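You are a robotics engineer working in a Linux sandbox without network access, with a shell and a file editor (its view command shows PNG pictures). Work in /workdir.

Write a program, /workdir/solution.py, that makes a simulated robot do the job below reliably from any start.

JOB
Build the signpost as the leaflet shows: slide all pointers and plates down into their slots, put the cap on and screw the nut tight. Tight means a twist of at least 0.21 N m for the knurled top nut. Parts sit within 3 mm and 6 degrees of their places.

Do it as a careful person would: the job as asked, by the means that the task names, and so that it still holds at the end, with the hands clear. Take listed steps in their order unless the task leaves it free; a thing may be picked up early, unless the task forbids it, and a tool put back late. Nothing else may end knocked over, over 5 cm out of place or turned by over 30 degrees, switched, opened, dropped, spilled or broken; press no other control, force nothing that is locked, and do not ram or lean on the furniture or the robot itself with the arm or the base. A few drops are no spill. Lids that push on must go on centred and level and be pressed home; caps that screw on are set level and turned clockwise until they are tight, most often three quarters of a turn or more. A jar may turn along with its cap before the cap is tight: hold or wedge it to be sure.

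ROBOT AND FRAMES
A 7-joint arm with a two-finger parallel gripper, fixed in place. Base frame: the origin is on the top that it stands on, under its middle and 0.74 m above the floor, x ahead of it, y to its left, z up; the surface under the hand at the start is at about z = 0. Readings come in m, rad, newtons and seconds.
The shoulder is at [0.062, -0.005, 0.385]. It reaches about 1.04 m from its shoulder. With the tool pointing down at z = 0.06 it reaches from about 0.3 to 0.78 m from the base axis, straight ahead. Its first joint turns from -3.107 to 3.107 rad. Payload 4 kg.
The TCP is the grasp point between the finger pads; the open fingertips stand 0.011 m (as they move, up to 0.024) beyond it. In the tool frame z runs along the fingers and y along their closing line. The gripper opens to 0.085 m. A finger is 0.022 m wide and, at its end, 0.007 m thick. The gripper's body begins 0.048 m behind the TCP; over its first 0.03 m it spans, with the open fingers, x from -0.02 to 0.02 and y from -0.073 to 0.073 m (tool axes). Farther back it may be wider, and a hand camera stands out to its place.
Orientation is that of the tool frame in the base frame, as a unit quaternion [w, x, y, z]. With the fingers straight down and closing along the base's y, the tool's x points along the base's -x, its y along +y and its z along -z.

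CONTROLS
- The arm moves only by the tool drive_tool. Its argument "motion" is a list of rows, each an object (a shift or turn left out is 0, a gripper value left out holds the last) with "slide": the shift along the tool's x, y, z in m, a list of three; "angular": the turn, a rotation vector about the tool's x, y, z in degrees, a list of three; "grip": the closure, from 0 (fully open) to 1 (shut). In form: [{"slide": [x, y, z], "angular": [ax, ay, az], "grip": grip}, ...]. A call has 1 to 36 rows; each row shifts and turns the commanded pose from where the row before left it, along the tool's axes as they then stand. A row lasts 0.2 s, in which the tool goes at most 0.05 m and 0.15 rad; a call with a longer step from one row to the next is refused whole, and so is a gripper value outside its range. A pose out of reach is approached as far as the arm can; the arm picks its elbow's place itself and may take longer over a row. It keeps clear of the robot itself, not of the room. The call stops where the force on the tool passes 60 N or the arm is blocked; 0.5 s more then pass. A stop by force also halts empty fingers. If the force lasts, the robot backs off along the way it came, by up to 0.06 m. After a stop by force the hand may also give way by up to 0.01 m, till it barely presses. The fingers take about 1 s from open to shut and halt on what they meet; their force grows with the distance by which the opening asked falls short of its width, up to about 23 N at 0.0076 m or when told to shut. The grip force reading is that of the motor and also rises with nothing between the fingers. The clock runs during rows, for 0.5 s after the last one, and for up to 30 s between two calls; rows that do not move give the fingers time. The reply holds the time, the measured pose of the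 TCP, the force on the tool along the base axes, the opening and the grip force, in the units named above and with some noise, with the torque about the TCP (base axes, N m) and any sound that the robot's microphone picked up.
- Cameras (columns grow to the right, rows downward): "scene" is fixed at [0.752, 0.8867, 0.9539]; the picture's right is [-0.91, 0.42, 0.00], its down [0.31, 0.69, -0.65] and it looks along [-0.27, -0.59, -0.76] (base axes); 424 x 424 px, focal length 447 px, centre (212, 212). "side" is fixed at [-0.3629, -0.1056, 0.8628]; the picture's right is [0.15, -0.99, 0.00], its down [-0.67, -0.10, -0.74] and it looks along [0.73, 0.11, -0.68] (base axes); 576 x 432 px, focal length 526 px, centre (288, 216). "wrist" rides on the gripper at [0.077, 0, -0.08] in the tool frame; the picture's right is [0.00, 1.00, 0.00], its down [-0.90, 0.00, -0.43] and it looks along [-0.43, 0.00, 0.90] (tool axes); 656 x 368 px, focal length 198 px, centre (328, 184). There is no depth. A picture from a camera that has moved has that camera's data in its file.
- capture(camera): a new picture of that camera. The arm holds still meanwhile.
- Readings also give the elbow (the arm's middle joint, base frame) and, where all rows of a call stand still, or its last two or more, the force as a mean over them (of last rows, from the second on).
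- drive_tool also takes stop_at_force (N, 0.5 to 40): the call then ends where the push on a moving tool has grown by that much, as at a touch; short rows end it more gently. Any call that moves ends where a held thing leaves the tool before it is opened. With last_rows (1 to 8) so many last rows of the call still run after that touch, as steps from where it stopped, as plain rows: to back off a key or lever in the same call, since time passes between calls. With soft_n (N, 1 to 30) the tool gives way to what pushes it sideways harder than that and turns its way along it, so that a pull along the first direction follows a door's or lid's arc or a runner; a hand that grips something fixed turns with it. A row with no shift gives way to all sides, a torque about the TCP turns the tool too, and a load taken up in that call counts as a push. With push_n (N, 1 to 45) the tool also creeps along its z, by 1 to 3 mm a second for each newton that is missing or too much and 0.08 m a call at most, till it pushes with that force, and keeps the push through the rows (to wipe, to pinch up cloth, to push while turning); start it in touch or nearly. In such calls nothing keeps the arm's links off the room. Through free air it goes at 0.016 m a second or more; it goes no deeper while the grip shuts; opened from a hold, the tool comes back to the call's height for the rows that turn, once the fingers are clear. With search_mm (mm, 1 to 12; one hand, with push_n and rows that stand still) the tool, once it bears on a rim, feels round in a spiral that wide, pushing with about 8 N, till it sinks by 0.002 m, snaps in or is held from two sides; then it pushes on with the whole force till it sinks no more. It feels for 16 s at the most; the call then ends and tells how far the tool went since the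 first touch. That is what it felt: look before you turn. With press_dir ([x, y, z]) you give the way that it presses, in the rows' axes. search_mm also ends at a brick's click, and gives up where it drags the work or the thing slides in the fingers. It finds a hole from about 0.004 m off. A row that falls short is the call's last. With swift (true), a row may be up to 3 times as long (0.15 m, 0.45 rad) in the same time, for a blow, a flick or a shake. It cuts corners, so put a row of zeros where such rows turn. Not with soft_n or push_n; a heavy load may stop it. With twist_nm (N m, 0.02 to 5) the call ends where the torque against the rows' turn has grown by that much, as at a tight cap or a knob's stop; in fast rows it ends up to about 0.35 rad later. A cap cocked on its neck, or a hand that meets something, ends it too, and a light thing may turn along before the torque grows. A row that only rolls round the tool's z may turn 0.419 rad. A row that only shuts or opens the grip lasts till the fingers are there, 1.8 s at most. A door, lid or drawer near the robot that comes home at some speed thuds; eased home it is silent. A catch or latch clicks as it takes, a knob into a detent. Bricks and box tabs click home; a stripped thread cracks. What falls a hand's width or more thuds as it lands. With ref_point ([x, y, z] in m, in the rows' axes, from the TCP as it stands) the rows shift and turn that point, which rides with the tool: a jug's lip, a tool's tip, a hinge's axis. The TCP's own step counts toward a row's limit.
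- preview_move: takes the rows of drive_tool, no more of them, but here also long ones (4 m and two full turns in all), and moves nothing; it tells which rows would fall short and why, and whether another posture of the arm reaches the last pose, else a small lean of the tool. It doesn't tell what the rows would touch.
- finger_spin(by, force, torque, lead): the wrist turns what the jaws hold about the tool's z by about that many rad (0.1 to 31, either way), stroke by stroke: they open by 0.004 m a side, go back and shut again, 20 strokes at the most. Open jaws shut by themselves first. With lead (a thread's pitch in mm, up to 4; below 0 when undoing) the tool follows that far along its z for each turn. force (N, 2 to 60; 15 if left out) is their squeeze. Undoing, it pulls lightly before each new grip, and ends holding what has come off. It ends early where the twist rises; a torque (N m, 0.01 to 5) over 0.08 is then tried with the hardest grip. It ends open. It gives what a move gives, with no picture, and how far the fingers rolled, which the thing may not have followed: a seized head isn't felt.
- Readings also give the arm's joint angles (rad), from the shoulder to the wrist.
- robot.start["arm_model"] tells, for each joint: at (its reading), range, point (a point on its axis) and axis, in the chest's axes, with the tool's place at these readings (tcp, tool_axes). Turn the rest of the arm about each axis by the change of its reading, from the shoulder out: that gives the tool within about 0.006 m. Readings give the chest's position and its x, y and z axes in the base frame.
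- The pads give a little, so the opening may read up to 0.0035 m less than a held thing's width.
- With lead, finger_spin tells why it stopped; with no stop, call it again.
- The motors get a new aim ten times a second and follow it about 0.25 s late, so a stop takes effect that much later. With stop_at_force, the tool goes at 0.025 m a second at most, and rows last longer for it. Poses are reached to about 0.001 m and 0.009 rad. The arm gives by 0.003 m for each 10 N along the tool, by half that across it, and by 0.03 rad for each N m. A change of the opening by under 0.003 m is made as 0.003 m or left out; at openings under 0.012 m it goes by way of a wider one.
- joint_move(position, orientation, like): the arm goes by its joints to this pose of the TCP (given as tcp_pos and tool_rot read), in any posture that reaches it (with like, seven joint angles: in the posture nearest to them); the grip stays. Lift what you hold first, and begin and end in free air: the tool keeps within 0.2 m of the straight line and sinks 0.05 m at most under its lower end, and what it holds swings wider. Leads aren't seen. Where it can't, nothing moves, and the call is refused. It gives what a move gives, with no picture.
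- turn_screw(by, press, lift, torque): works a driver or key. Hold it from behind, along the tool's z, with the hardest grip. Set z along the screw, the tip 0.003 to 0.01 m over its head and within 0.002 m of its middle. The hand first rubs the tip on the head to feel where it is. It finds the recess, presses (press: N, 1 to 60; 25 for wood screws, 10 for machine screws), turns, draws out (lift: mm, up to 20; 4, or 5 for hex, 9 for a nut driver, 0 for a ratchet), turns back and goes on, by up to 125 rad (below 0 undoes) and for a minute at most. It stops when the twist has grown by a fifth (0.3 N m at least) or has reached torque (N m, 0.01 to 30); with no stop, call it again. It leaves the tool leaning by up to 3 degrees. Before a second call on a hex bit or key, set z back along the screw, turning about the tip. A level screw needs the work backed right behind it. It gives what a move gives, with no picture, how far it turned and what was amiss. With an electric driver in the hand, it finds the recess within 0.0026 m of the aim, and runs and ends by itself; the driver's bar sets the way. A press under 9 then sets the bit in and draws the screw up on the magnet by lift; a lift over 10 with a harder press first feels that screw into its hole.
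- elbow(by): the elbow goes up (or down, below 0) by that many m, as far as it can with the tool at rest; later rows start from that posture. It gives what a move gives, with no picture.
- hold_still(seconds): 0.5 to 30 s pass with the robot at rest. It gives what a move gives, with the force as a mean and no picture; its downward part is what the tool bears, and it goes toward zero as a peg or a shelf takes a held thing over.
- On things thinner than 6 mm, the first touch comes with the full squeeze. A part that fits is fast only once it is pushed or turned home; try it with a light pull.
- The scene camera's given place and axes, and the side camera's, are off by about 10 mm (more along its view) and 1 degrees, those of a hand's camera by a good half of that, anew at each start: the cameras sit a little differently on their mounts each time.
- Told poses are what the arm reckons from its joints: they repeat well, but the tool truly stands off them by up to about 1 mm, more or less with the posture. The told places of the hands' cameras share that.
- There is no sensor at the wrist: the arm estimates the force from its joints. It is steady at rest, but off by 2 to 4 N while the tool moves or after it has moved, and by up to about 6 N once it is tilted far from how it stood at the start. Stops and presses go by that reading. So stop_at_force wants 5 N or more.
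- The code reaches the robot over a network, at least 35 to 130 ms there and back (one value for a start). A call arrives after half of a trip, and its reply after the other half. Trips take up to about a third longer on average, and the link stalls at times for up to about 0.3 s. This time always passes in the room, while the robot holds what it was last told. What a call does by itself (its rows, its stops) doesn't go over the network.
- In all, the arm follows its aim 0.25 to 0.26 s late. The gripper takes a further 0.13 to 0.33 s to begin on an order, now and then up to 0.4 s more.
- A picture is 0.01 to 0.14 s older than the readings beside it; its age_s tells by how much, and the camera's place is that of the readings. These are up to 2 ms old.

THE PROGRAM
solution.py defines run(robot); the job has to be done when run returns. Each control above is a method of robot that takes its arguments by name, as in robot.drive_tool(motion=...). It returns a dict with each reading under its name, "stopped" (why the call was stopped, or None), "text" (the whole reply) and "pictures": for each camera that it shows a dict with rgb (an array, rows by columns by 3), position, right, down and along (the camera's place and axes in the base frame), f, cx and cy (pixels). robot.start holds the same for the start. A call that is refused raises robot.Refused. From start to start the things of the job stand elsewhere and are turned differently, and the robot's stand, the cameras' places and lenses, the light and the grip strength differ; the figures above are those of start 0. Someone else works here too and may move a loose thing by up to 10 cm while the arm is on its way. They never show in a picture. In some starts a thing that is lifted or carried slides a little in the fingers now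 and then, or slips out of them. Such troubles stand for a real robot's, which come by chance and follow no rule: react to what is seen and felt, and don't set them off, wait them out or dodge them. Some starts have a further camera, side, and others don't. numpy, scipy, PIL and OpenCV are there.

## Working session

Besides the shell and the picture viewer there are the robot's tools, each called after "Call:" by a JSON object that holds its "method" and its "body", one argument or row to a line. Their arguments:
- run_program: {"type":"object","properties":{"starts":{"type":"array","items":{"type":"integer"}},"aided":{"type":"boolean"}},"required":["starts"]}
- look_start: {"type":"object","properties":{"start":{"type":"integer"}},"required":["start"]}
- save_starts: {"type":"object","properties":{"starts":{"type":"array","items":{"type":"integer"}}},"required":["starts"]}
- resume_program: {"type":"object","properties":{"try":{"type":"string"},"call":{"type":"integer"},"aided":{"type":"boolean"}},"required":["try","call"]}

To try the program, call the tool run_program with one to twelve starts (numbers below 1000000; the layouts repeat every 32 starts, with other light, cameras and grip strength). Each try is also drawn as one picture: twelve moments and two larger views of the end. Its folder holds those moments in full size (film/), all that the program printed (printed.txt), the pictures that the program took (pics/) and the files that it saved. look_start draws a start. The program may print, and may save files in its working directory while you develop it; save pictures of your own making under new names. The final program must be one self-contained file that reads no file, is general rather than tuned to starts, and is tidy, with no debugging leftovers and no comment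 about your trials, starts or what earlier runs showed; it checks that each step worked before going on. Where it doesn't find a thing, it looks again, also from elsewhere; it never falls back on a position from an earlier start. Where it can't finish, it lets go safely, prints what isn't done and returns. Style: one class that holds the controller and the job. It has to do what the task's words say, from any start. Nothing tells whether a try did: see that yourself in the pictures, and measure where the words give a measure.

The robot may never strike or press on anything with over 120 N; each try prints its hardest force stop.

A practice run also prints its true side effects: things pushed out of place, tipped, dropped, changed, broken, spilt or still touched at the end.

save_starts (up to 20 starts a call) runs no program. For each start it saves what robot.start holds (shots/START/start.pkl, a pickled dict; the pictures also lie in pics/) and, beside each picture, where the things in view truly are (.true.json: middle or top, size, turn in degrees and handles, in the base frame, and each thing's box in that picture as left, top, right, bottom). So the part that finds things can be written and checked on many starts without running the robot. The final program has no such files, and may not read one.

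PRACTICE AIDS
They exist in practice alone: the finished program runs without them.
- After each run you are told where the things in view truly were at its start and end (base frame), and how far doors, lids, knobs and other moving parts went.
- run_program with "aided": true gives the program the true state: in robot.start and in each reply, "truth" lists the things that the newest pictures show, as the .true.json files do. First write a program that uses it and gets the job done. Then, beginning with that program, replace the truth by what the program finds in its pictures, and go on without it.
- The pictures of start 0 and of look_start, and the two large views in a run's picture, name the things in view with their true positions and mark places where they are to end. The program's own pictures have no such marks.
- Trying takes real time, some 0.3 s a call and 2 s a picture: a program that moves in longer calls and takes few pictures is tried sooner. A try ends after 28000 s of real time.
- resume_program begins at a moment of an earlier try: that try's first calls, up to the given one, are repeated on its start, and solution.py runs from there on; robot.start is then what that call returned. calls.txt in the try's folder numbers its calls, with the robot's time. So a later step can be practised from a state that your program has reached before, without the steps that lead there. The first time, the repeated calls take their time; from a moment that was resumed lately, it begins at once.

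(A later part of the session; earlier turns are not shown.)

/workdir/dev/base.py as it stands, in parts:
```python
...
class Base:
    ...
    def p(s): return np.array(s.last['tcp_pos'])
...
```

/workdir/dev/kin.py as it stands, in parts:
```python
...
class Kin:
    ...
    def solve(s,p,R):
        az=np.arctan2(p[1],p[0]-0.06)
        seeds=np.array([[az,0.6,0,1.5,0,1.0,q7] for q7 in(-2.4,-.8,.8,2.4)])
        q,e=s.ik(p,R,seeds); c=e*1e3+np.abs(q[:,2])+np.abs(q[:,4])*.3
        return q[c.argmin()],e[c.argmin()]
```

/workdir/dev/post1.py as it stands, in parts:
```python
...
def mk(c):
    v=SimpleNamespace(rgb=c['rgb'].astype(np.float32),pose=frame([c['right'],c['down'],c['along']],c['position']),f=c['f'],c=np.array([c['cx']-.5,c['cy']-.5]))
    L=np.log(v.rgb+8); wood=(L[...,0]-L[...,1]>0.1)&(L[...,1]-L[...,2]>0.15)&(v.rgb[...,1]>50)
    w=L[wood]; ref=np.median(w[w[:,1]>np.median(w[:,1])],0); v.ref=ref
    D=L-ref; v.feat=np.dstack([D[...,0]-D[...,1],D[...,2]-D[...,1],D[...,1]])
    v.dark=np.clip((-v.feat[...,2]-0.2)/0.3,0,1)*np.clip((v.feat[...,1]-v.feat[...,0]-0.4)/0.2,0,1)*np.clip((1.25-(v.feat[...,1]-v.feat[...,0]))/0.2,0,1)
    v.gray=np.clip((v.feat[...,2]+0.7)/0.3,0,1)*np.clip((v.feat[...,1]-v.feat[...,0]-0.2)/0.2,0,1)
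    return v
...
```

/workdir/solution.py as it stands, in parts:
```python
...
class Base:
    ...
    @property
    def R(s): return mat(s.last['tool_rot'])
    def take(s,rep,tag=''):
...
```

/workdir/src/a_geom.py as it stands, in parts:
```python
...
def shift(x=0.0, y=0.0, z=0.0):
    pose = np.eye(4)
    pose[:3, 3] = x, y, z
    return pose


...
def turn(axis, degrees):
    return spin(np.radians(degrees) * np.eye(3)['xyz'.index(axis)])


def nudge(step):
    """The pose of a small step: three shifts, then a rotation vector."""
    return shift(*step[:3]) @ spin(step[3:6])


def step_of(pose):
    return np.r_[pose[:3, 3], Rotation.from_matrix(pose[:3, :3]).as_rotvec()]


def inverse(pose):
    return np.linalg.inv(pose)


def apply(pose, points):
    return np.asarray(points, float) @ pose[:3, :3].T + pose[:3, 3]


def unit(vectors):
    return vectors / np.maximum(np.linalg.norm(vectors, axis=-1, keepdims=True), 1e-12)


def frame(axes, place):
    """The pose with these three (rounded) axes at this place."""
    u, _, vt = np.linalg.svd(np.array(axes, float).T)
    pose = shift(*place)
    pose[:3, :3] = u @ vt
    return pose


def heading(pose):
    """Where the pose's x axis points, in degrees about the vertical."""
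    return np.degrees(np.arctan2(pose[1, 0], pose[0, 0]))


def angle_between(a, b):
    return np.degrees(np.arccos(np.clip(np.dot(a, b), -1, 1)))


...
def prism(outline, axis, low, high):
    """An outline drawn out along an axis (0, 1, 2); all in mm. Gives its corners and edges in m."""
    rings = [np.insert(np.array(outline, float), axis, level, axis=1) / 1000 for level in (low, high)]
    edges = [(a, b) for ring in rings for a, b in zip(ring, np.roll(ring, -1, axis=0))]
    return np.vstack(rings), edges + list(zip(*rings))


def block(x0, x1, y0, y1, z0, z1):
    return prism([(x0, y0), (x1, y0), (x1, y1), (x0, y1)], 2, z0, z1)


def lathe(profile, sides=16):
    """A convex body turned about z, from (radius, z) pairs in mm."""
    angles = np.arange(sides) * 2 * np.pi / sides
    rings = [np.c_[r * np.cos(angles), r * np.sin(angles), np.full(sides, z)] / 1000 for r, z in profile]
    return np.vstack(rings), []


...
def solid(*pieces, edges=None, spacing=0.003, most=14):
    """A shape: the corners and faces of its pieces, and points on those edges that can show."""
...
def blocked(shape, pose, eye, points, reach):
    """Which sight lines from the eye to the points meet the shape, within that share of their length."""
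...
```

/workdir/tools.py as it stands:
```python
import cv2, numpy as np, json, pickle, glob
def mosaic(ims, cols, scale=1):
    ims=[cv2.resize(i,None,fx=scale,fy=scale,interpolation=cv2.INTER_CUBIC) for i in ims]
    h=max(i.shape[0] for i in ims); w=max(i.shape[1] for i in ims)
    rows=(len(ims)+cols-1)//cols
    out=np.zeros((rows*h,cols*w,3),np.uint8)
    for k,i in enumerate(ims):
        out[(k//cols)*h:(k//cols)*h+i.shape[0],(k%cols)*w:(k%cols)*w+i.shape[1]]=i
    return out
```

```bash
cd /workdir; cat > src/b_things.py <<'E'


# ---------------------------------------------------------------- the things (sizes in mm)
# Post: z up from the table, x to its right, y to its back. Pointer and plate: the origin is the
# middle of the T's back, x leads away from the post, z is up. Cap and nut: z up from the underside.

POST_TOP = 0.226
STUD_TOP = 0.250
SLOT_AT = 0.0115                # from the post's axis to the back of a T that sits in the middle of its slot
SLOT_FLOOR = 0.060
SLOT_TURN = {'right': 0, 'left': 180, 'front': -90}


def post_shape():
    slotted = [(19, -19), (19, -2.55), (15.9, -2.55), (15.9, -7.5), (11.05, -7.5), (11.05, 7.5),
               (15.9, 7.5), (15.9, 2.55), (19, 2.55), (19, 19)]
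    lines = [(slotted, degrees, POST_TOP) for degrees in SLOT_TURN.values()]
    lines += [([(19, -19), (19, 19)], 90, POST_TOP)]
    lines += [([(48, -48), (48, 48)], degrees, 0.004) for degrees in (0, 90, 180, 270)]
    edges = []
    for line, degrees, level in lines:
        corners = apply(turn('z', degrees), [(x / 1000, y / 1000, level) for x, y in line])
        edges += list(zip(corners, corners[1:]))
    return solid(block(-19, 19, -19, 19, 0, POST_TOP * 1000), block(-26, 26, -26, 26, 0, 35),
                 lathe([(4.5, POST_TOP * 1000), (4.5, STUD_TOP * 1000)], 8), edges=edges, spacing=0.002)


POST = post_shape()
POINTER = solid(block(0, 4, -7, 7, -27.5, 27.5),
                prism([(4, -27.5), (180, -27.5), (205, 0), (180, 27.5), (4, 27.5)], 1, -2, 2))
PLATE = solid(block(0, 4, -7, 7, -41.2, 41.2), block(4, 8, -2, 2, -41.2, 41.2), block(8, 11, -32, 32, -41.2, 41.2))
CAP = solid(block(-22.5, 22.5, -22.5, 22.5, 0, 16))
STAND = solid(block(-95, 95, -72, 72, 0, 12))
RACK = solid(block(-78, 78, -28, 28, 0, 10))


# ---------------------------------------------------------------- the hand (tool frame)

def fingertip(opening):
    """How far the fingertips stand beyond the TCP."""
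    return 0.024 - 0.057 + np.sqrt(0.057 ** 2 - (opening / 2 - 0.006) ** 2)


def hand_balls(opening):
    """The hand as balls (x, y, z, radius); the first PAD_BALLS of them are the finger pads."""
    gap, tip, share = opening / 2, fingertip(opening), opening / 0.085
    pads = [(x, gap + r, tip - back, r) for x in (-0.008, 0, 0.008)
            for back, r in ((0.0035, 0.0035), (0.011, 0.006), (0.02, 0.006), (0.03, 0.006))]
    root, knee = np.array([gap + 0.008, tip - 0.044]), np.array([gap + 0.023, tip - 0.049])
    outer, inner = np.array([0.054 + 0.008 * share, -0.065 - 0.023 * share]), np.array([0.013, -0.078])
    links = [(x, *(a + (b - a) * s), 0.009) for a, b in ((knee, outer), (root, inner))
             for s in np.linspace(0, 1, 5) for x in (-0.009, 0.009)]
    side = np.array(pads + links + [(0, 0.02, -0.069, 0.021), (0, 0.024, -0.087, 0.02), (0.058, 0.028, -0.149, 0.022)])
    both = np.stack([side, side * [1, -1, 1, 1]], 1).reshape(-1, 4)
    return np.vstack([both, [(0, 0, -0.068, 0.021), (0, 0, -0.115, 0.041), (0, 0, -0.15, 0.042),
                             (-0.04, 0, -0.097, 0.02), (0.078, 0, -0.097, 0.02), (0.052, 0, -0.111, 0.011),
                             (0.058, 0, -0.149, 0.022)]])


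PAD_BALLS = 24


def finger_outlines(opening):
    """Convex point sets that cover the fingers and the palm, as the hand's camera sees them."""
    gap, tip = opening / 2, fingertip(opening)
    pad = [(x, y, z) for x in (-0.012, 0.012) for y in (gap - 0.001, gap + 0.014) for z in (tip + 0.001, tip - 0.04)]
    links = [(x, y, z) for x in (-0.02, 0.02) for y, z in ((gap - 0.001, tip - 0.039), (gap + 0.033, tip - 0.04),
                                                         (0.075, -0.08), (0, -0.08))]
    palm = [(x, y, z) for x in (-0.022, 0.022) for y in (0, 0.03) for z in (-0.046, -0.08)]
    return [np.array(part) * [1, side, 1] for part in (pad, links, palm) for side in (1, -1)]
E
cat > src/c_vision.py <<'E'


# ---------------------------------------------------------------- pictures

def make_view(picture, opening=None):
    """A picture with its camera. The opening is given for the hand's camera, whose fingers are masked."""
    rgb = picture['rgb'].astype(np.float32)
    pose = frame([picture['right'], picture['down'], picture['along']], picture['position'])
    return SimpleNamespace(rgb=rgb, told=pose, pose=pose, focal=picture['f'], opening=opening, tool=None,
                           centre=np.array([picture['cx'] - 0.5, picture['cy'] - 0.5]),
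                           clear=np.ones(rgb.shape[:2], np.float32), maps={})


def project(view, points):
    local = apply(inverse(view.pose), points)
    depth = local[..., 2:]
    return np.where(depth > 0.005, local[..., :2] / np.maximum(depth, 0.005) * view.focal + view.centre, -1e4)


def lookup(image, pixels):
    """The image's values at these pixels, zero outside it."""
    flat = pixels.reshape(-1, 2).astype(np.float32)
    padded = np.resize(flat, (len(flat) // 1024 + 1, 1024, 2))
    values = cv2.remap(image, padded, None, cv2.INTER_LINEAR)
    return values.reshape(-1, *image.shape[2:])[:len(flat)].reshape(*pixels.shape[:-1], *image.shape[2:])


def paint(mask, view, point_sets, value):
    """Fill the outlines of convex point sets into a mask."""
    for points in point_sets:
        pixels = project(view, points)
        if np.abs(pixels).max() < 5000:
            cv2.fillConvexPoly(mask, cv2.convexHull(np.round(pixels * 16).astype(np.int32)), value, shift=4)
    return mask


def tints(view):
    """Per pixel: redness, blueness and brightness (log ratios), measured against the wood in the picture."""
    if 'tints' not in view.maps:
        level = np.log(view.rgb + 8)
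        red, green, blue = level.transpose(2, 0, 1)
        wood = level[(red > green + 0.1) & (green > blue + 0.15) & (view.clear > 0)]
        wood = wood if len(wood) > 500 else level.reshape(-1, 3)
        red, green, blue = (level - np.median(wood[wood[:, 1] >= np.median(wood[:, 1])], axis=0)).transpose(2, 0, 1)
        view.maps['tints'] = np.dstack([red - green, blue - green, green])
    return view.maps['tints']


def ramp(value, low, high):
    return np.clip((value - low) / (high - low), 0, 1)


def shade(view, name):
    """How much each pixel looks like this colour, 0 to 1."""
    if name not in view.maps:
        red, blue, bright = tints(view).transpose(2, 0, 1)
        if name == 'dark':
            like = ramp(bright, -0.2, -0.5) * ramp(blue - red, 0.4, 0.6) * ramp(blue - red, 1.25, 1.05)
        else:
            like = ramp(bright, -0.7, -0.4) * ramp(blue - red, 0.2, 0.4)
        view.maps[name] = (like * view.clear).astype(np.float32)
    return view.maps[name]


def slopes(view):
    """The colour gradient's structure tensor (xx, xy, yy), squashed so that every clear edge counts alike."""
    if 'slopes' not in view.maps:
        smooth = cv2.GaussianBlur(np.sqrt(view.rgb), (0, 0), 1.0)
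        dx, dy = (cv2.Sobel(smooth, -1, *order, scale=1 / 8) for order in ((1, 0), (0, 1)))
        tensor = np.dstack([(dx * dx).sum(2), (dx * dy).sum(2), (dy * dy).sum(2)])
        view.maps['slopes'] = tensor / (tensor[..., :1] + tensor[..., 2:] + 0.3) * view.clear[..., None]
    return view.maps['slopes']


def seen_edges(view, shape, pose, screens=()):
    """The shape's edge points that this view shows: in its own frame, as pixels, and the edges' normals."""
    eye = view.pose[:3, 3]
    points = apply(pose, shape.points)
    pixels = project(view, points)
    along = project(view, points + shape.along @ pose[:3, :3].T * 1e-3) - pixels
    scale = view.focal * 1e-3 / np.linalg.norm(points - eye, axis=1)
    shown = (lookup(view.clear, pixels) > 0.99) & (np.linalg.norm(along, axis=1) > 0.1 * scale)
    for other, place in [(shape, pose), *screens]:
        shown &= ~blocked(other, place, eye, points, 0.997)
    return shape.points[shown], pixels[shown], unit(along[shown])[:, ::-1] * [1, -1]


def edge_match(view, shape, pose, poses, screens=()):
    """For poses near the given one: the share of the shape's edges that lie on edges of the picture."""
    own, _, normals = seen_edges(view, shape, pose, screens)
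    if len(own) < 8:
        return np.zeros(len(poses))
    tensor = lookup(slopes(view), project(view, own @ poses[:, :3, :3].transpose(0, 2, 1) + poses[:, None, :3, 3]))
    nx, ny = normals.T
    across = tensor[..., 0] * nx * nx + 2 * tensor[..., 1] * nx * ny + tensor[..., 2] * ny * ny
    return (1.5 * across - 0.5 * (tensor[..., 0] + tensor[..., 2])).mean(1)


def profiles(image, pixels, normals, offsets):
    """The image along each normal, smoothed a little along the edge."""
    sideways = normals[:, None, None, ::-1] * [1, -1] * np.array([-0.8, 0, 0.8])[:, None]
    return lookup(image, pixels[:, None, None] + normals[:, None, None] * offsets[:, None, None] + sideways).mean(2)


def peak(strength, offsets, span):
    """Per row, the offset and the height of the strongest peak, with near ones preferred."""
    inner = strength[:, 1:-1]
    crest = (inner >= strength[:, :-2]) & (inner >= strength[:, 2:])
    best = (inner * crest * np.exp(-0.5 * (offsets[1:-1] / span) ** 2)).argmax(1) + 1
    before, at, after = (strength[np.arange(len(best)), best + k] for k in (-1, 0, 1))
    part = np.clip(0.5 * (before - after) / np.minimum(before - 2 * at + after, -1e-6), -1, 1)
    return offsets[best] + part * (offsets[1] - offsets[0]), at * crest.any(1)


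def sharp_edges(view, shape, pose, span, screens=()):
    """Pair the shape's edge points with the picture's edges within span pixels: points, pixels, normals, weights."""
    own, pixels, normals = seen_edges(view, shape, pose, screens)
    offsets = np.arange(-span - 1, span + 1.01, 0.25)
    colours = profiles(view.rgb, pixels, normals, offsets)
    found, height = peak(np.linalg.norm(colours[:, 6:] - colours[:, :-6], axis=2), offsets[3:-3], span)
    return own, pixels + normals * found[:, None], normals, ramp(height, 5, 30)


def misfit(view, pose, pairs):
    """The distances in pixels between the shape's edges at this pose and the edges they were paired with."""
    own, pixels, normals, _ = pairs
    return ((project(view, apply(pose, own)) - pixels) * normals).sum(1)


def adjust(errors, start, sigma, scale):
    """A few robust Gauss-Newton steps. errors(x) gives distances and their weights; x is held near 0 by sigma."""
    x = np.array(start, float)
    for _ in range(3):
        error, weight = errors(x)
        rates = np.array([(errors(x + 1e-6 * e)[0] - error) / 1e-6 for e in np.eye(len(x))])
        weight = weight / (1 + (error / scale) ** 2) ** 2 / (3 * scale) ** 2
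        x -= np.linalg.solve((rates * weight) @ rates.T + np.diag(sigma ** -2.0),
                             rates @ (weight * error) + x / sigma ** 2)
    return x


def fit(shape, pose, views, sigma, spans, pair=sharp_edges, about=None, start=np.zeros(6)):
    """Move the shape onto its edges in the views. sigma says how far it may shift and turn in the frame 'about'."""
    about = pose if about is None else about
    rest = inverse(about) @ pose
    sigma, step = np.maximum(sigma, 1e-6), start
    for span in spans:
        pairs = [pair(view, shape, about @ nudge(step) @ rest, span) for view in views]
        weights = np.concatenate([p[3] for p in pairs])

        def errors(x):
            moved = about @ nudge(x) @ rest
            return np.concatenate([misfit(v, moved, p) for v, p in zip(views, pairs)]), weights
        step = adjust(errors, step, sigma, 0.4 * span)
    return about @ nudge(step) @ rest


def grid_of(*ranges):
    """All combinations of values, from (half width, step) pairs."""
    axes = [np.arange(-round(half / step), round(half / step) + 1) * step for half, step in ranges]
    return np.stack(np.meshgrid(*axes, indexing='ij'), -1).reshape(-1, len(axes))


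def post_in(view, guess, reach, headings):
    """The post's pose as this one view has it, and how well it matches."""
    best = (-1, guess)
    pixel = (view.pose[2, 3] - POST_TOP) / view.focal
    offsets = grid_of((reach, pixel), (reach, pixel))
    for degrees in headings:
        pose = guess @ turn('z', degrees)
        poses = np.tile(pose, (len(offsets), 1, 1))
        poses[:, :2, 3] += offsets
        match = edge_match(view, POST, pose, poses)
        best = max(best, (match.max(), poses[match.argmax()]), key=lambda b: b[0])
    return best[1], best[0]


def post_sites(views):
    """Places on the table that look like the post's dark foot under its bright top, best first."""
    cell = 0.005
    ground = np.dstack(np.meshgrid(np.arange(-0.2, 0.85, cell), np.arange(-0.85, 0.85, cell)))
    radius = np.hypot(*np.meshgrid(*[np.arange(-20, 21) * cell] * 2))

    def ring(view, name, level, low, high):
        kernel = ((radius >= low) & (radius < high)).astype(np.float32)
        plan = lookup(shade(view, name), project(view, np.insert(ground, 2, level, axis=2)))
        return cv2.filter2D(plan, -1, kernel / kernel.sum())

    total = 0
    for view in views:
        foot = ring(view, 'dark', 0.008, 0.02, 0.05) - 1.5 * ring(view, 'dark', 0.008, 0.07, 0.09)
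        top = ring(view, 'grey', POST_TOP, 0, 0.018) - ring(view, 'grey', POST_TOP, 0.03, 0.05)
        votes = np.clip(foot, 0, 1) * (0.3 + np.clip(cv2.dilate(top, np.ones((3, 3))), 0, 1))
        total = total + votes * 0.3 + cv2.dilate(votes, np.ones((9, 9))) ** 2
    total[np.linalg.norm(ground, axis=2) < 0.18] = 0
    sites = []
    for _ in range(4):
        cell_at = np.unravel_index(total.argmax(), total.shape)
        sites.append((ground[cell_at], total[cell_at]))
        total[np.linalg.norm(ground - ground[cell_at], axis=2) < 0.1] = 0
    return sites
E
cat > src/d_arm.py <<'E'


# ---------------------------------------------------------------- the arm

def arm_model(start):
    """The joints' axes at the start's readings, in the base frame, and what the closed-form solver needs."""
    told = start['arm_model']
    chest = frame(start['chest axes'], start['chest position'])
    axes = unit(np.array(told['axis']) @ chest[:3, :3].T)
    arm = SimpleNamespace(at=np.array(told['at']), limits=np.array(told['range']), points=apply(chest, told['point']),
                          axes=axes, cross=np.array([np.cross(np.eye(3), a) for a in axes]),
                          tool=chest @ frame(told['tool_axes'], told['tcp']))
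    tool, joints, _ = forward(arm, np.zeros(7))
    arm.shoulder = np.r_[joints[0, 0, :2], joints[0, 1, 2]]
    arm.upper, arm.fore, arm.hand = np.diff(np.r_[joints[0, [1, 3, 5], 2], tool[0, 2, 3]])
    arm.upright = tool[0, :3, :3]
    return arm


def forward(arm, angles):
    """For rows of joint angles: the tool's poses, and the joints' points and axes."""
    change = np.atleast_2d(angles) - arm.at
    moved = np.tile(np.eye(4), (len(change), 1, 1))
    points, axes = np.empty((2, len(change), 7, 3))
    for j, (point, cross) in enumerate(zip(arm.points, arm.cross)):
        points[:, j] = moved[:, :3, :3] @ point + moved[:, :3, 3]
        axes[:, j] = moved[:, :3, :3] @ arm.axes[j]
        angle = change[:, j, None, None]
        moved[:, :3, :3] = moved[:, :3, :3] @ (np.eye(3) + np.sin(angle) * cross + (1 - np.cos(angle)) * cross @ cross)
        moved[:, :3, 3] = points[:, j] - moved[:, :3, :3] @ point
    return moved @ arm.tool, points, axes


def settle(arm, poses, angles, steps=8):
    """The joint angles near the given ones that reach the poses, and by how far they miss."""
    angles = np.atleast_2d(angles).copy()
    for _ in range(steps):
        tool, points, axes = forward(arm, angles)
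        twist = Rotation.from_matrix(poses[..., :3, :3] @ tool[:, :3, :3].transpose(0, 2, 1)).as_rotvec()
        error = np.c_[poses[..., :3, 3] - tool[:, :3, 3], 0.3 * twist]
        rates = np.concatenate([np.cross(axes, tool[:, None, :3, 3] - points), 0.3 * axes], 2)
        pull = np.linalg.solve(rates.transpose(0, 2, 1) @ rates + 1e-4 * np.eye(6), error[..., None])
        angles += np.clip((rates @ pull)[..., 0], -0.3, 0.3)
    return angles, np.linalg.norm(error, axis=1)


def postures(arm, poses, swivel, flip):
    """Closed-form joint angles with the elbow swung out of the vertical by swivel, leaving out the small
    offsets of the links. flip (1 or -1) picks the wrist's side. Rows out of reach have a straight elbow."""
    reach = poses[:, :3, 3] - arm.hand * poses[:, :3, 2] - arm.shoulder
    length = np.linalg.norm(reach, axis=1)
    way = unit(reach)
    above = unit(UP - way * way[:, 2:])
    lift = np.arccos(np.clip((arm.upper ** 2 + length ** 2 - arm.fore ** 2) / (2 * arm.upper * length), -1, 1))
    aside = np.cos(swivel)[:, None] * above + np.sin(swivel)[:, None] * np.cross(way, above)
    upper = np.cos(lift)[:, None] * way + np.sin(lift)[:, None] * aside
    ahead = np.where((upper[:, :2] * way[:, :2]).sum(1) < 0, -1, 1)
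    first, second = np.arctan2(ahead * upper[:, 1], ahead * upper[:, 0]), ahead * np.arccos(upper[:, 2].clip(-1, 1))
    fore = Rotation.from_euler('ZY', np.c_[first, second]).inv().apply(unit(reach - arm.upper * upper))
    third, fourth = -np.arctan2(fore[:, 1], fore[:, 0]), np.arccos(fore[:, 2].clip(-1, 1))
    elbow = Rotation.from_euler('ZY', np.c_[first, second]) * Rotation.from_euler('ZY', np.c_[-third, fourth])
    wrist = elbow.inv().as_matrix() @ poses[:, :3, :3] @ arm.upright.T
    return np.c_[first, second, third, fourth, -np.arctan2(flip * wrist[:, 1, 2], flip * wrist[:, 0, 2]),
                 flip * np.arccos(wrist[:, 2, 2].clip(-1, 1)), -np.arctan2(flip * wrist[:, 2, 1], -flip * wrist[:, 2, 0])]


def strain(arm, angles):
    """How awkward postures are: 0 well inside the joints' ranges, infinite outside them."""
    room = np.minimum(angles - arm.limits[:, 0] - [0, 0, 0, 0.17, 0, 0, 0], arm.limits[:, 1] - angles)
    return np.where(room.min(-1) > 0.03, (np.maximum(0, 1 - room / 0.4) ** 2).sum(-1), np.inf)


def box(pose, low, high, name=None):
    """An obstacle: the box from low to high (mm) in the frame of the pose."""
    low, high = np.array(low) / 1000, np.array(high) / 1000
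    return SimpleNamespace(local=inverse(pose @ shift(*(low + high) / 2)), half=(high - low) / 2, name=name)


def gaps(balls, boxes):
    """For rows of balls: the least gap of each ball to any of the boxes."""
    least = np.full(balls.shape[:-1], np.inf)
    flat = balls[..., :3].reshape(-1, 3)
    for obstacle in boxes:
        out = np.abs(apply(obstacle.local, flat)) - obstacle.half
        gap = np.sqrt((np.maximum(out, 0) ** 2).sum(1)) + np.minimum(out.max(1), 0)
        least = np.minimum(least, gap.reshape(least.shape))
    return least - balls[..., 3]


def carried(poses, balls):
    """Balls of the tool frame, placed at each of the poses."""
    centres = balls[:, :3] @ poses[:, :3, :3].transpose(0, 2, 1) + poses[:, None, :3, 3]
    return np.concatenate([centres, np.broadcast_to(balls[:, 3:], (*centres.shape[:2], 1))], 2)


def arm_balls(points):
    """The arm as balls, from its joints' points; the first six are the upper arm and the elbow."""
    links = [(1, 3, s, 0.058) for s in (0.2, 0.36, 0.52, 0.68, 0.84)] + [(3, 5, 0, 0.072)]
    links += [(3, 5, s, 0.052) for s in (0.2, 0.4, 0.6, 0.8)] + [(5, 6, 0, 0.057)]
    links += [(5, 6, s, 0.045) for s in (0.25, 0.5, 0.75)]
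    a, b, share, radius = np.array(links).T
    centres = points[:, a.astype(int)] * (1 - share[:, None]) + points[:, b.astype(int)] * share[:, None]
    return np.concatenate([centres, np.broadcast_to(radius[:, None], (*centres.shape[:2], 1))], 2)


ROBOT_STAND = [box(np.eye(4), (-105, -145, 0), (120, 225, 103)), box(np.eye(4), (-85, 145, 0), (-15, 215, 1500))]
ROBOT_COLUMN = box(np.eye(4), (5, -55, 0), (115, 55, 440))
TABLE = box(np.eye(4), (-3000, -3000, -1000), (3000, 3000, 0), 'table')
E
cat > dev/t_kin.py <<'E'
import sys; sys.path.insert(0,'/workdir')
from tools import *
for f in sorted(glob.glob('src/[a-d]_*.py')): exec(open(f).read())
d=pickle.load(open('shots/3/start.pkl','rb')); arm=arm_model(d)
print(arm.shoulder,arm.upper,arm.fore,arm.hand,arm.upright.round(3)); print(forward(arm,np.zeros(7))[2].round(3), forward(arm,np.zeros(7))[1].round(3))
rng=np.random.default_rng(0); q=rng.uniform(-1,1,(2000,7))*[1,.7,.6,.8,2,1.5,2.8]+[0,.7,0,1.4,0,0,0]
T=forward(arm,q)[0]; 
for fl in (1,-1):
    g=postures(arm,T,np.full(2000,.3),fl); e=np.linalg.norm(forward(arm,g)[0][:,:3,3]-T[:,:3,3],axis=1); print(np.percentile(e,[50,90,99]))
    g2,m=settle(arm,T,g); print(np.percentile(m,[50,90,99]),np.percentile(np.abs(g2-g).max(1),[50,90,99]))
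for s in range(32):
    d=pickle.load(open(f'shots/{s}/start.pkl','rb'))
    V=[make_view(p) for c,p in d['pictures'].items() if c!='side']
    print(s,[(a.round(2).tolist(),round(float(b),2)) for a,b in post_sites(V)[:2]])
E
python3 dev/t_kin.py
```

```text
[ 6.000e-02 -1.000e-04  3.847e-01] 0.4207702068868345 0.31435477290579783 0.309500093258926 [[-1. -0.  0.]
 [ 0. -1. -0.]
 [ 0. -0.  1.]]
[[[ 0.  0.  1.]
  [ 0.  1.  0.]
  [-0.  0. -1.]
  [ 0.  1.  0.]
  [ 0.  0. -1.]
  [ 0.  1.  0.]
  [-0.  0. -1.]]] [[[ 6.000e-02 -0.000e+00  2.560e-01]
  [ 6.000e-02 -5.000e-03  3.850e-01]
  [ 6.000e-02 -1.200e-02  5.950e-01]
  [ 6.000e-02 -5.000e-03  8.050e-01]
  [ 6.000e-02  1.000e-03  1.014e+00]
  [ 6.000e-02  1.000e-03  1.120e+00]
  [ 6.000e-02  1.000e-03  1.287e+00]]]
[0.00526894 0.01185204 0.01766503]
[1.17704698e-15 1.69351376e-11 1.44422285e-07] [0.0121891  0.03472277 0.15958337]
[0.00523361 0.01172044 0.01759107]
[1.08120142e-15 1.18081012e-11 2.18384324e-07] [0.01198858 0.03535215 0.16005643]
0 [([0.52, 0.12], 0.98), ([0.43, -0.13], 0.08)]
1 [([0.5, 0.36], 1.25), ([-0.06, 0.17], 0.07)]
2 [([0.27, 0.41], 1.19), ([0.67, 0.85], 0.07)]
3 [([0.39, 0.09], 1.33), ([0.01, 0.27], 0.23)]
4 [([0.27, 0.4], 0.73), ([-0.09, 0.68], 0.03)]
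5 [([0.25, 0.16], 0.48), ([-0.2, 0.05], 0.04)]
6 [([0.5, 0.33], 0.9), ([0.75, 0.43], 0.05)]
7 [([0.36, -0.18], 0.8), ([0.16, 0.1], 0.13)]
8 [([0.45, -0.03], 0.87), ([0.29, -0.38], 0.07)]
9 [([0.36, 0.3], 0.49), ([0.57, -0.06], 0.06)]
10 [([0.32, 0.2], 0.69), ([-0.2, 0.28], 0.17)]
11 [([0.5, 0.36], 1.39), ([-0.06, -0.17], 0.09)]
12 [([0.25, 0.14], 0.87), ([-0.2, 0.04], 0.05)]
13 [([0.02, 0.39], 0.06), ([0.27, 0.3], 0.06)]
14 [([0.55, 0.3], 1.12), ([-0.08, 0.24], 0.16)]
15 [([0.4, 0.1], 0.57), ([0.02, 0.41], 0.06)]
16 [([0.33, 0.21], 0.97), ([0.3, 0.0], 0.16)]
17 [([0.38, -0.38], 1.12), ([0.25, 0.85], 0.04)]
18 [([0.45, 0.3], 0.88), ([0.85, -0.85], 0.08)]
19 [([0.47, 0.31], 1.08), ([0.84, 0.76], 0.12)]
20 [([0.51, 0.34], 0.7), ([0.08, -0.17], 0.1)]
21 [([0.54, 0.03], 1.29), ([0.42, -0.06], 0.05)]
22 [([0.25, 0.42], 0.63), ([-0.11, -0.14], 0.07)]
23 [([0.22, 0.1], 0.75), ([0.85, 0.25], 0.06)]
24 [([0.27, 0.3], 0.51), ([0.29, 0.4], 0.07)]
25 [([0.45, -0.02], 1.29), ([-0.0, -0.18], 0.08)]
26 [([0.49, 0.35], 1.02), ([-0.1, 0.21], 0.17)]
27 [([0.5, -0.33], 0.48), ([-0.2, -0.58], 0.07)]
28 [([0.55, 0.24], 0.8), ([0.75, 0.53], 0.06)]
29 [([0.18, 0.19], 0.12), ([0.25, 0.36], 0.1)]
30 [([0.27, 0.21], 1.1), ([-0.07, 0.42], 0.07)]
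31 [([0.54, 0.24], 1.08), ([-0.2, 0.14], 0.06)]
```

```bash
cd /workdir; cat > src/e_ctrl.py <<'E'


class Setback(Exception):
    """A step did not work; the job looks again and takes another go at it."""


class SignpostBuilder:
    """The controller and the job."""

    def __init__(self, robot):
        self.robot = robot
        self.arm = arm_model(robot.start)
        self.chance = np.random.default_rng(0)
        self.read(robot.start)
        self.aim = self.tool                    # the commanded pose
        self.mount = None                       # the hand camera's told place in the tool frame
        self.lens = np.eye(4)                   # from that told place to its true one
        self.post = None
        self.room = [TABLE]
        self.things = {}                        # where the loose things were last seen
        self.placed = []
        self.held = None                        # name of the thing in the hand, and its pose in the tool frame
        self.in_hand = None
        self.pace = 1.0

    # ------------------------------------------------------------ moving

    def read(self, reply):
        w, x, y, z = reply['tool_rot']
        self.tool = frame(Rotation.from_quat([x, y, z, w]).as_matrix().T, reply['tcp_pos'])
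        self.angles = np.array(reply['joint angles'])
        self.opening = reply['width']
        self.force = np.array(reply['force'])
        self.reply = reply
        return reply

    def drive(self, poses, step=0.03, rest=0, **options):
        """Go straight from pose to pose. Tells why the arm stopped short, or None."""
        rows, at = [], self.aim
        for goal in poses:
            change = step_of(inverse(at) @ goal)
            count = int(np.ceil(max(np.linalg.norm(change[:3]) / step,
                                    np.linalg.norm(change[3:]) / min(0.14, 5 * step), 1)))
            rows += [at @ nudge(change * (k + 1) / count) for k in range(count)]
            at = goal
        rows += [at] * rest
        for first in range(0, len(rows), 36):
            part = rows[first:first + 36]
            steps = [step_of(inverse(a) @ b) for a, b in zip([self.aim] + part, part)]
            motion = [{'slide': s[:3].tolist(), 'angular': np.degrees(s[3:]).tolist()} for s in steps]
            stopped = self.read(self.robot.drive_tool(motion=motion, **options))['stopped']
            astray = step_of(inverse(part[-1]) @ self.tool)
            if stopped or options.keys() - {'stop_at_force'} or np.abs(astray / [1, 1, 1, 8, 8, 8]).max() > 0.005:
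                self.aim = self.tool
                return stopped or 'fell short'
            self.aim = part[-1]
        return None

    def move(self, *poses, **options):
        """Drive through free air."""
        stopped = self.drive(poses, **options)
        if stopped:
            raise Setback(f'the arm stopped: {stopped}')

    def set_fingers(self, opening):
        self.read(self.robot.drive_tool(motion=[{'grip': float(np.clip(1 - opening / 0.085, 0, 1))}]))

    def obstacles(self, without=()):
        boxes = list(self.room)
        for name, pose in self.things.items():
            if name != self.held:
                boxes += [box(pose, *bounds, name) for bounds in BULK[kind_of(name)]]
        return [b for b in boxes if b.name not in without]

    def load_balls(self, name, in_hand):
        """A held thing as balls in the tool frame."""
        balls = BALLS[kind_of(name)]
        return np.c_[apply(in_hand, balls[:, :3]), balls[:, 3]]

    def arm_gap(self, angles, boxes, balls):
        """The least gap of the arm's links to the boxes, and of the hand's balls to the arm itself."""
        tool, points, _ = forward(self.arm, angles)
        links, hand = arm_balls(points), carried(tool, balls[::3])
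        own = np.linalg.norm(hand[:, :, None, :3] - links[:, None, :9, :3], axis=3)
        own = (own - hand[:, :, None, 3] - links[:, None, :9, 3]).min((1, 2))
        return np.min([gaps(links, boxes + ROBOT_STAND).min(1), gaps(links[:, 6:], [ROBOT_COLUMN]).min(1), own], 0)

    def hand_gap(self, poses, boxes, balls):
        near = carried(poses, balls)
        centre = near[..., :3].reshape(-1, 3)
        middle, size = (centre.max(0) + centre.min(0)) / 2, np.linalg.norm(np.ptp(centre, axis=0)) / 2
        bound = np.r_[middle, size + 0.1][None]
        close = [b for b in boxes + ROBOT_STAND + [ROBOT_COLUMN] if gaps(bound, [b])[0] < 0]
        return np.minimum(gaps(near, close).min(1), 0.05)

    def own_balls(self):
        balls = hand_balls(self.opening)
        return np.vstack([balls, self.load_balls(self.held, self.in_hand)]) if self.held else balls

    def posture_costs(self, chains):
        """For chains of tool poses that are driven in one posture: all postures' joint angles, and their costs."""
        count, length = chains.shape[:2]
        angles, costs = [], []
        for swivel in (0, 0.35, -0.35, 0.7, -0.7):
            for flip in (1, -1):
                chain = postures(self.arm, chains.reshape(-1, 4, 4), np.full(count * length, swivel), flip)
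                chain = chain.reshape(count, length, 7)
                jump = np.abs(np.diff(chain, axis=1, prepend=chain[:, :1])).max((1, 2))
                angles.append(chain)
                costs.append(np.where(jump < 1.2, strain(self.arm, chain).max(1), np.inf) + abs(swivel) + (flip < 0))
        return np.stack(angles, 1), np.stack(costs, 1)

    def choose(self, chains, costs, boxes, balls, travel_cost=0.05):
        """The cheapest chain of tool poses that the arm can follow: its index, first joint angles and cost."""
        if not len(chains):
            return None
        angles, extra = self.posture_costs(chains)
        total = extra + np.asarray(costs)[:, None] + travel_cost * np.abs(angles[:, :, 0] - self.angles).max(2)
        order = [np.unravel_index(k, total.shape) for k in np.argsort(total, axis=None)[:400]]
        for index, posture in order:
            if not np.isfinite(total[index, posture]):
                break
            exact, miss = settle(self.arm, chains[index], angles[index, posture])
            if (miss.max() < 5e-4 and np.isfinite(strain(self.arm, exact)).all()
                    and self.arm_gap(exact, boxes, balls).min() > 0.008):
                return index, exact[0], total[index, posture]
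        return None

    def route(self, goal):
        """Joint angles to pass, from where the arm is to the goal, that keep it and its load clear of everything."""
        boxes, balls = self.obstacles(), self.own_balls()
        ends = np.array([self.angles, goal])

        def gap_at(angles):
            tool = forward(self.arm, angles)[0]
            return tool[:, :3, 3], np.minimum(self.hand_gap(tool, boxes, balls), self.arm_gap(angles, boxes, balls))
        end_places, end_gaps = gap_at(ends)

        def free(a, b):
            count = int(np.abs((b - a) * [3, 3, 2, 2, 1.2, 1.2, 0.6]).sum() / 0.08) + 2
            places, gap = gap_at(np.linspace(a, b, count))
            needed = end_gaps - 0.003 + 0.15 * np.linalg.norm(places[:, None] - end_places, axis=2)
            return (gap >= np.minimum(needed.min(1), 0.03)).all()

        def raised(angles, height):
            pose = forward(self.arm, angles)[0][0]
            pose[:3, 3] += height * (UP - 0.6 * max(np.linalg.norm(pose[:2, 3]) - 0.5, 0) * unit(pose[:3, 3] * [1, 1, 0]))
            return np.clip(settle(self.arm, pose, angles, 5)[0][0], *(self.arm.limits + [0.05, -0.05]).T)

        if free(*ends):
            return [goal]
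        first, last = ([end] + [r for r in (raised(end, h) for h in (0.06, 0.12, 0.2, 0.3)) if free(end, r)]
                       for end in ends)
        for _, i, j in sorted((i + j, i, j) for i in range(len(first)) for j in range(len(last)))[1:]:
            if free(first[i], last[j]):
                return [first[i]][:i] + [last[j]][:j] + [goal]
        for attempt in range(150):
            via = (first[-1] + last[-1]) / 2 + self.chance.normal(size=7) * (0.15 + attempt * 0.006)
            if np.isfinite(strain(self.arm, via)) and free(first[-1], via) and free(via, last[-1]):
                return [first[-1], via, last[-1], goal]
        raise Setback('no clear way for the arm')

    def travel(self, pose, goal):
        """Bring the tool to the pose, in the posture of these joint angles."""
        stops = [self.angles]
        for corner in self.route(goal):
            count = int(np.abs((corner - stops[-1]) * [1, 1, 1, 1, 0.7, 0.7, 0.4]).max() / 0.9) + 1
            stops += list(np.linspace(stops[-1], corner, count + 1)[1:])
        for k, angles in enumerate(stops[1:], 2):
            target = pose if k == len(stops) else forward(self.arm, angles)[0][0]
            x, y, z, w = Rotation.from_matrix(target[:3, :3]).as_quat().tolist()
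            try:
                reply = self.robot.joint_move(position=target[:3, 3].tolist(), orientation=[w, x, y, z],
                                              like=angles.tolist())
            except self.robot.Refused as refusal:
                raise Setback(f'the arm would not go: {refusal}') from refusal
            self.read(reply)
            self.aim = self.tool if reply['stopped'] else target
            if reply['stopped']:
                raise Setback(f'the arm stopped: {reply["stopped"]}')

    def go_to_best(self, poses, costs, margin=0.025, travel_cost=0.3):
        """Travel to the cheapest of these free poses that can be reached."""
        boxes, balls = self.obstacles(), self.own_balls()
        costs = np.where(self.hand_gap(poses, boxes, balls) > margin, costs, np.inf)
        for attempt in range(4):
            choice = self.choose(poses[:, None], costs, boxes, balls, travel_cost)
            if choice is None:
                break
            try:
                self.travel(poses[choice[0]], choice[1])
                return choice[0]
            except Setback:
                if attempt == 3 or self.reply['stopped']:
                    raise
                costs[choice[0]] = np.inf
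        raise Setback('no pose in reach')

    # ------------------------------------------------------------ looking

    def look(self):
        """A picture of the hand's camera."""
        view = make_view(self.robot.capture(camera='wrist')['pictures']['wrist'], self.opening)
        if self.mount is None:
            self.mount = inverse(self.tool) @ view.told
        view.tool = view.told @ inverse(self.mount)
        view.pose = view.told @ self.lens
        paint(view.clear, view, [apply(view.tool, part) for part in finger_outlines(self.opening)], 0)
        view.clear = cv2.erode(view.clear, np.ones((5, 5)) if self.post is not None else np.ones((25, 25)))
        return view

    def look_at(self, target, distance, bearing=None, slant=15):
        """A picture of the target, from about that distance, slant from the vertical and bearing (degrees)."""
        poses, costs = [], []
        for side in range(0, 360, 30):
            for lean in (slant, slant + 15, slant + 30, slant + 45):
                for stretch in (1, 1.3, 1.7):
                    for roll in (0, 60, -60, 120, -120, 180):
                        eye = turn('z', side + (bearing or 0)) @ turn('y', lean) @ shift(z=distance * stretch)
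                        camera = shift(*target) @ eye @ turn('x', 180) @ turn('z', roll + 90) @ turn('x', -17)
                        poses.append(camera @ inverse(self.mount))
                        off = 0 if bearing is None else min(side, 360 - side) / 30
                        costs.append(off + (lean - slant) / 20 + 3 * (stretch - 1)
                                     + angle_between(poses[-1][:3, 2], -UP) / 60)
        self.go_to_best(np.array(poses), costs)
        return self.look()

    def find_post(self):
        """Find the post, tell its front by the slots, and learn on it how the hand's camera truly sits."""
        views = [make_view(self.robot.capture(camera='scene')['pictures']['scene']), self.look()]
        roll = -np.sign(self.angles[6] + 1e-3) * np.radians(100)
        for _ in range(3):
            sites = post_sites(views)
            for place, votes in sites:
                if votes > 0.4 or (len(views) == 4 and votes > 0.05):
                    if self.inspect_post(place):
                        return
            angles = np.r_[self.angles[:6], np.clip(self.angles[6] + roll, -2.8, 2.8)]
            self.travel(forward(self.arm, angles)[0][0], angles)
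            views.append(self.look())
        raise Setback('the post was not found')

    def over_post(self, place, height, degrees):
        """Take the upright hand over a place, with its camera on the side of one of these bearings."""
        poses = np.array([shift(*place[:2], height) @ turn('z', d) @ shift(x) @ turn('x', 180)
                          for x in (-0.02, 0.01) for d in degrees])
        return self.go_to_best(poses, np.repeat([0, 0.5], len(degrees)))

    def inspect_post(self, place):
        self.room = [TABLE, box(shift(*place), (-70, -70, 0), (70, 70, 255), 'post')]
        self.over_post(place, 0.34, range(0, 360, 20))
        views = [self.look()]
        post, match = post_in(views[0], shift(*place), 0.045, range(0, 360, 5))
        if match < 0.3:
            return False
        bearing = heading(self.aim)
        for offset in sorted((90, 180, 270), reverse=bool(self.angles[6] > 0)):
            try:
                self.over_post(post[:2, 3], 0.305, bearing + offset + np.array([0, 10, -10]))
                views.append(self.look())
            except Setback:
                continue
        self.over_post(post[:2, 3], 0.42, [heading(self.aim), heading(self.aim) + 15, heading(self.aim) - 15])
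        views.append(self.look())
        self.lens, post, match = calibrate(views, post)
        if match < 0.35:
            self.lens = np.eye(4)
            return False
        self.post = post
        self.room = [TABLE] + [box(post, *bounds, 'post') for bounds in BULK['post']]
        return True
E
cat >> src/b_things.py <<'E'


def kind_of(name):
    return name.split()[-1]


def ball_grid(xs, ys, zs, radius):
    return np.array([(x, y, z, radius) for x in xs for y in ys for z in zs]) / 1000


# Boxes (mm) that hold each kind of thing, and balls that stand for it while it is carried.
BULK = {'post': [((-19, -19, 0), (19, 19, 226)), ((-5, -5, 226), (5, 5, 250)), ((-48, -48, 0), (48, 48, 12)),
                 ((-27, -27, 0), (27, 27, 36))],
        'pointer': [((0, -7, -27.5), (4, 7, 27.5)), ((4, -2, -27.5), (190, 2, 27.5)), ((190, -2, -15), (205, 2, 15))],
        'plate': [((0, -7, -41.2), (8, 7, 41.2)), ((8, -32, -41.2), (11, 32, 41.2))],
        'cap': [((-22.5, -22.5, 0), (22.5, 22.5, 16))],
        'nut': [((-14, -14, 0), (14, 14, 25))]}
BALLS = {'pointer': np.vstack([ball_grid(range(4, 181, 16), [0], (-23.5, 0, 23.5), 4), ball_grid([201], [0], [0], 4)]),
         'plate': ball_grid([7], range(-28, 29, 14), (-37, -12, 12, 37), 4),
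         'cap': ball_grid((-15, 0, 15), (-15, 0, 15), [8], 8),
         'nut': ball_grid([0], [0], [13], 14)}
E
cat >> src/c_vision.py <<'E'


def calibrate(views, guess):
    """From views all round the post: the hand camera's correction, the post's pose, and how well they match."""
    ways = [[post_in(view, guess @ turn('z', side), 0.014, (-4, -2, 0, 2, 4)) for view in views]
            for side in (0, 90, 180, 270)]
    alone = [pose for pose, _ in max(ways, key=lambda way: sum(match for _, match in way))]
    guess, x = alone[0], np.zeros(9)

    def post_at(x):
        for view in views:
            view.pose = view.told @ nudge(x[:6])
        return guess @ nudge([x[6], x[7], 0, 0, 0, x[8]])

    top = POST.points[POST.points[:, 2] > 0.1][::4]
    marks = [project(view, apply(pose, top)) for view, pose in zip(views, alone)]

    def mark_errors(x):
        points = apply(post_at(x), top)
        error = np.concatenate([(project(view, points) - mark).ravel() for view, mark in zip(views, marks)])
        return error, np.ones(len(error))
    sigma = np.array([0.006, 0.006, 0.006, 0.01, 0.01, 0.01, 0.02, 0.02, 0.1])
    for scale in (20, 5, 2):
        x = adjust(mark_errors, x, sigma, scale)
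    for span in (3, 3, 2, 1.5, 1.2, 1.2):
        pairs = [sharp_edges(view, POST, post_at(x), span) for view in views]
        weights = np.concatenate([p[3] for p in pairs])
        x = adjust(lambda x: (np.concatenate([misfit(view, post_at(x), p) for view, p in zip(views, pairs)]), weights),
                   x, sigma, 0.4 * span)
    post = post_at(x)
    return nudge(x[:6]), post, np.mean([edge_match(view, POST, post, post[None])[0] for view in views])
E
cat > dev/debug.py <<'E'


# ======== dev only
import pickle, time
LOG=[]
T0=time.time()
def note(*a): print('[%5.0f|%4.0f]'%(LAST.get('clock',0),time.time()-T0),*a)
LAST={}
class Spy:
    def __init__(s,r): s.r=r; s.start=r.start; s.Refused=r.Refused; s.n=0; s.truth={t['name']:t for t in r.start.get('truth',[])}
    def __getattr__(s,name):
        def call(**k):
            try: rep=getattr(s.r,name)(**k)
            except s.r.Refused as e:
                note('REFUSED',name,e); raise
            s.n+=1
            if 'clock' in rep: LAST.update(rep)
            for t in rep.get('truth',[]): s.truth[t['name']]=t
            if name=='capture':
                p=dict(list(rep['pictures'].values())[0]); p['cam']=k['camera']; p['n']=s.n; p['truth']=rep.get('truth'); p['reply']={a:b for a,b in LAST.items() if a not in('pictures','truth','text')}
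                p['rgb']=None; LOG.append(p)
            if rep.get('stopped'): note('call',s.n,name,'STOPPED',rep['stopped'])
            return rep
        return call
def save(extra):
    pickle.dump({'views':LOG,**extra},open('log.pkl','wb'))
E
cat > dev/e3.py <<'E'
def run(robot):
    spy=Spy(robot); b=SignpostBuilder(spy)
    try:
        b.find_post()
        note('post',b.post[:2,3].round(4),round(heading(b.post),2),'lens',np.round(step_of(b.lens)*[1e3,1e3,1e3,57.3,57.3,57.3],2))
        b.room.append(box(b.post,(-2000,400,0),(2000,900,2000)))
        b.room.append(box(b.post,(50,170,0),(600,400,270)))
        b.room.append(box(b.post,(-1000,-500,0),(1000,400,100)))
        for tgt,d in (((-0.35,-0.05),.42),((-0.05,-0.15),.42),((0.35,-0.1),.42),((0.3,0.1),.42),((-0.15,0.1),.42)):
            try: b.look_at(apply(b.post,[*tgt,0]),d)
            except Setback as e: note('skip',tgt,e)
        for name in ('brown pointer','yellow pointer','knurled top nut','post cap','snowflake plate'):
            if name in spy.truth:
                try: b.look_at(np.array(spy.truth[name]['centre']),.24,slant=25)
                except Setback as e: note('skip',name,e)
    finally:
        save({'post':b.post,'lens':b.lens,'mount':b.mount,'truth':spy.truth}); note('end')
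E
cat src/*.py dev/debug.py dev/e3.py > solution.py
```

```text
(no output)
```

Call:
{"method": "run_program", "body": {
  "starts": [0,5,23],
  "aided": true
}}

```text
start 0: the program ran to its end; ended at 66 s after 37 calls; force stops 0; side effects: none; picture: runs/006_start0/film.png
truly, at the start (base frame, m): yellow pointer middle [0.629, 0.472, 0.028], turned 58.0 degrees; pink pointer middle [0.64, 0.182, 0.028], turned -153.0 degrees; brown pointer middle [0.802, 0.343, 0.04], turned 46.0 degrees; blue pointer middle [0.414, -0.085, 0.028], turned 130.0 degrees; red pointer middle [0.348, 0.219, 0.028], turned 56.0 degrees; green pointer middle [0.19, -0.236, 0.028], turned 133.0 degrees; snowflake plate middle [0.497, 0.251, 0.051], turned 135.0 degrees; house name plate middle [0.56, 0.315, 0.051], turned 135.0 degrees; post cap middle [0.222, 0.2, 0.008], turned -7.0 degrees; knurled top nut middle [0.306, -0.249, 0.013], turned -120.0 degrees
truly, at the end (base frame, m): yellow pointer middle [0.629, 0.472, 0.028], turned 58.0 degrees; pink pointer middle [0.64, 0.182, 0.028], turned -153.0 degrees; brown pointer middle [0.802, 0.343, 0.04], turned 46.0 degrees; blue pointer middle [0.414, -0.085, 0.028], turned 130.0 degrees; red pointer middle [0.348, 0.219, 0.028], turned 56.0 degrees; green pointer middle [0.19, -0.236, 0.028], turned 133.0 degrees; snowflake plate middle [0.497, 0.251, 0.051], turned 135.0 degrees; house name plate middle [0.56, 0.315, 0.051], turned 135.0 degrees; post cap middle [0.222, 0.2, 0.008], turned -7.0 degrees; knurled top nut middle [0.306, -0.249, 0.013], turned -120.0 degrees; plate stand middle [0.529, 0.283, 0.013], turned -135.0 degrees; pointer stand middle [0.794, 0.334, 0.014], turned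 -134.0 degrees
[   27|  36] post [0.5229 0.1125] -134.85 lens [-2.05  2.57 -4.33 -0.74 -0.53 -0.17]
[   66|  72] end

start 5: the program ran to its end; ended at 67 s after 36 calls; force stops 0; side effects: none; picture: runs/006_start5/film.png
truly, at the start (base frame, m): yellow pointer middle [0.287, -0.292, 0.04], turned 93.0 degrees; pink pointer middle [0.178, -0.228, 0.028], turned -90.0 degrees; brown pointer middle [0.309, 0.044, 0.031], turned 95.0 degrees; blue pointer middle [0.17, 0.518, 0.019], turned 138.0 degrees; red pointer middle [0.418, 0.516, 0.028], turned -101.0 degrees; green pointer middle [0.241, 0.37, 0.028], turned 7.0 degrees; snowflake plate middle [0.441, 0.097, 0.051], turned 19.0 degrees; house name plate middle [0.47, 0.012, 0.051], turned 19.0 degrees; post cap middle [0.287, 0.253, 0.008], turned -93.0 degrees; knurled top nut middle [0.212, 0.243, 0.013], turned -48.0 degrees; plate stand middle [0.456, 0.055, 0.013], turned 109.0 degrees
truly, at the end (base frame, m): yellow pointer middle [0.287, -0.292, 0.04], turned 93.0 degrees; pink pointer middle [0.178, -0.228, 0.028], turned -90.0 degrees; brown pointer middle [0.309, 0.044, 0.031], turned 95.0 degrees; blue pointer middle [0.17, 0.518, 0.019], turned 138.0 degrees; red pointer middle [0.418, 0.516, 0.028], turned -101.0 degrees; green pointer middle [0.241, 0.37, 0.028], turned 7.0 degrees; snowflake plate middle [0.441, 0.097, 0.051], turned 19.0 degrees; house name plate middle [0.47, 0.012, 0.051], turned 19.0 degrees; post cap middle [0.287, 0.253, 0.008], turned -93.0 degrees; knurled top nut middle [0.212, 0.243, 0.013], turned -48.0 degrees; plate stand middle [0.456, 0.055, 0.013], turned 109.0 degrees; pointer stand middle [0.257, -0.223, 0.014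], turned 89.0 degrees
[   29|  37] post [0.2585 0.1502] 90.15 lens [ 0.98  1.41 -1.17 -0.17  0.44  0.26]
[   67|  71] end

start 23: the program ran to its end; ended at 73 s after 39 calls; force stops 0; side effects: none; picture: runs/006_start23/film.png
truly, at the start (base frame, m): yellow pointer middle [0.372, 0.147, 0.028], turned 127.0 degrees; pink pointer middle [0.211, -0.058, 0.028], turned -137.0 degrees; brown pointer middle [0.23, -0.3, 0.04], turned -74.0 degrees; blue pointer middle [0.278, 0.518, 0.04], turned -85.0 degrees; red pointer middle [0.097, 0.439, 0.028], turned 79.0 degrees; green pointer middle [0.235, 0.136, 0.034], turned 116.0 degrees; snowflake plate middle [0.33, 0.01, 0.051], turned 0.0 degrees; house name plate middle [0.33, -0.08, 0.051], turned 0.0 degrees; post cap middle [0.42, -0.039, 0.008], turned 3.0 degrees; knurled top nut middle [0.132, 0.238, 0.013], turned 35.0 degrees
truly, at the end (base frame, m): yellow pointer middle [0.372, 0.147, 0.028], turned 127.0 degrees; pink pointer middle [0.211, -0.058, 0.028], turned -137.0 degrees; brown pointer middle [0.23, -0.3, 0.04], turned -74.0 degrees; blue pointer middle [0.278, 0.518, 0.04], turned -85.0 degrees; red pointer middle [0.097, 0.439, 0.028], turned 79.0 degrees; green pointer middle [0.235, 0.136, 0.034], turned 116.0 degrees; snowflake plate middle [0.33, 0.01, 0.051], turned 0.0 degrees; house name plate middle [0.33, -0.08, 0.051], turned 0.0 degrees; post cap middle [0.42, -0.039, 0.008], turned 3.0 degrees; knurled top nut middle [0.132, 0.238, 0.013], turned 35.0 degrees; plate stand middle [0.33, -0.035, 0.013], turned 90.0 degrees; pointer stand middle [0.255, -0.289, 0.014], turned 102.0 degrees
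[   32|  37] post [0.2091 0.0999] 89.4 lens [ 3.39 -2.76  6.05  0.04 -0.05 -0.08]
[   73|  74] end
```

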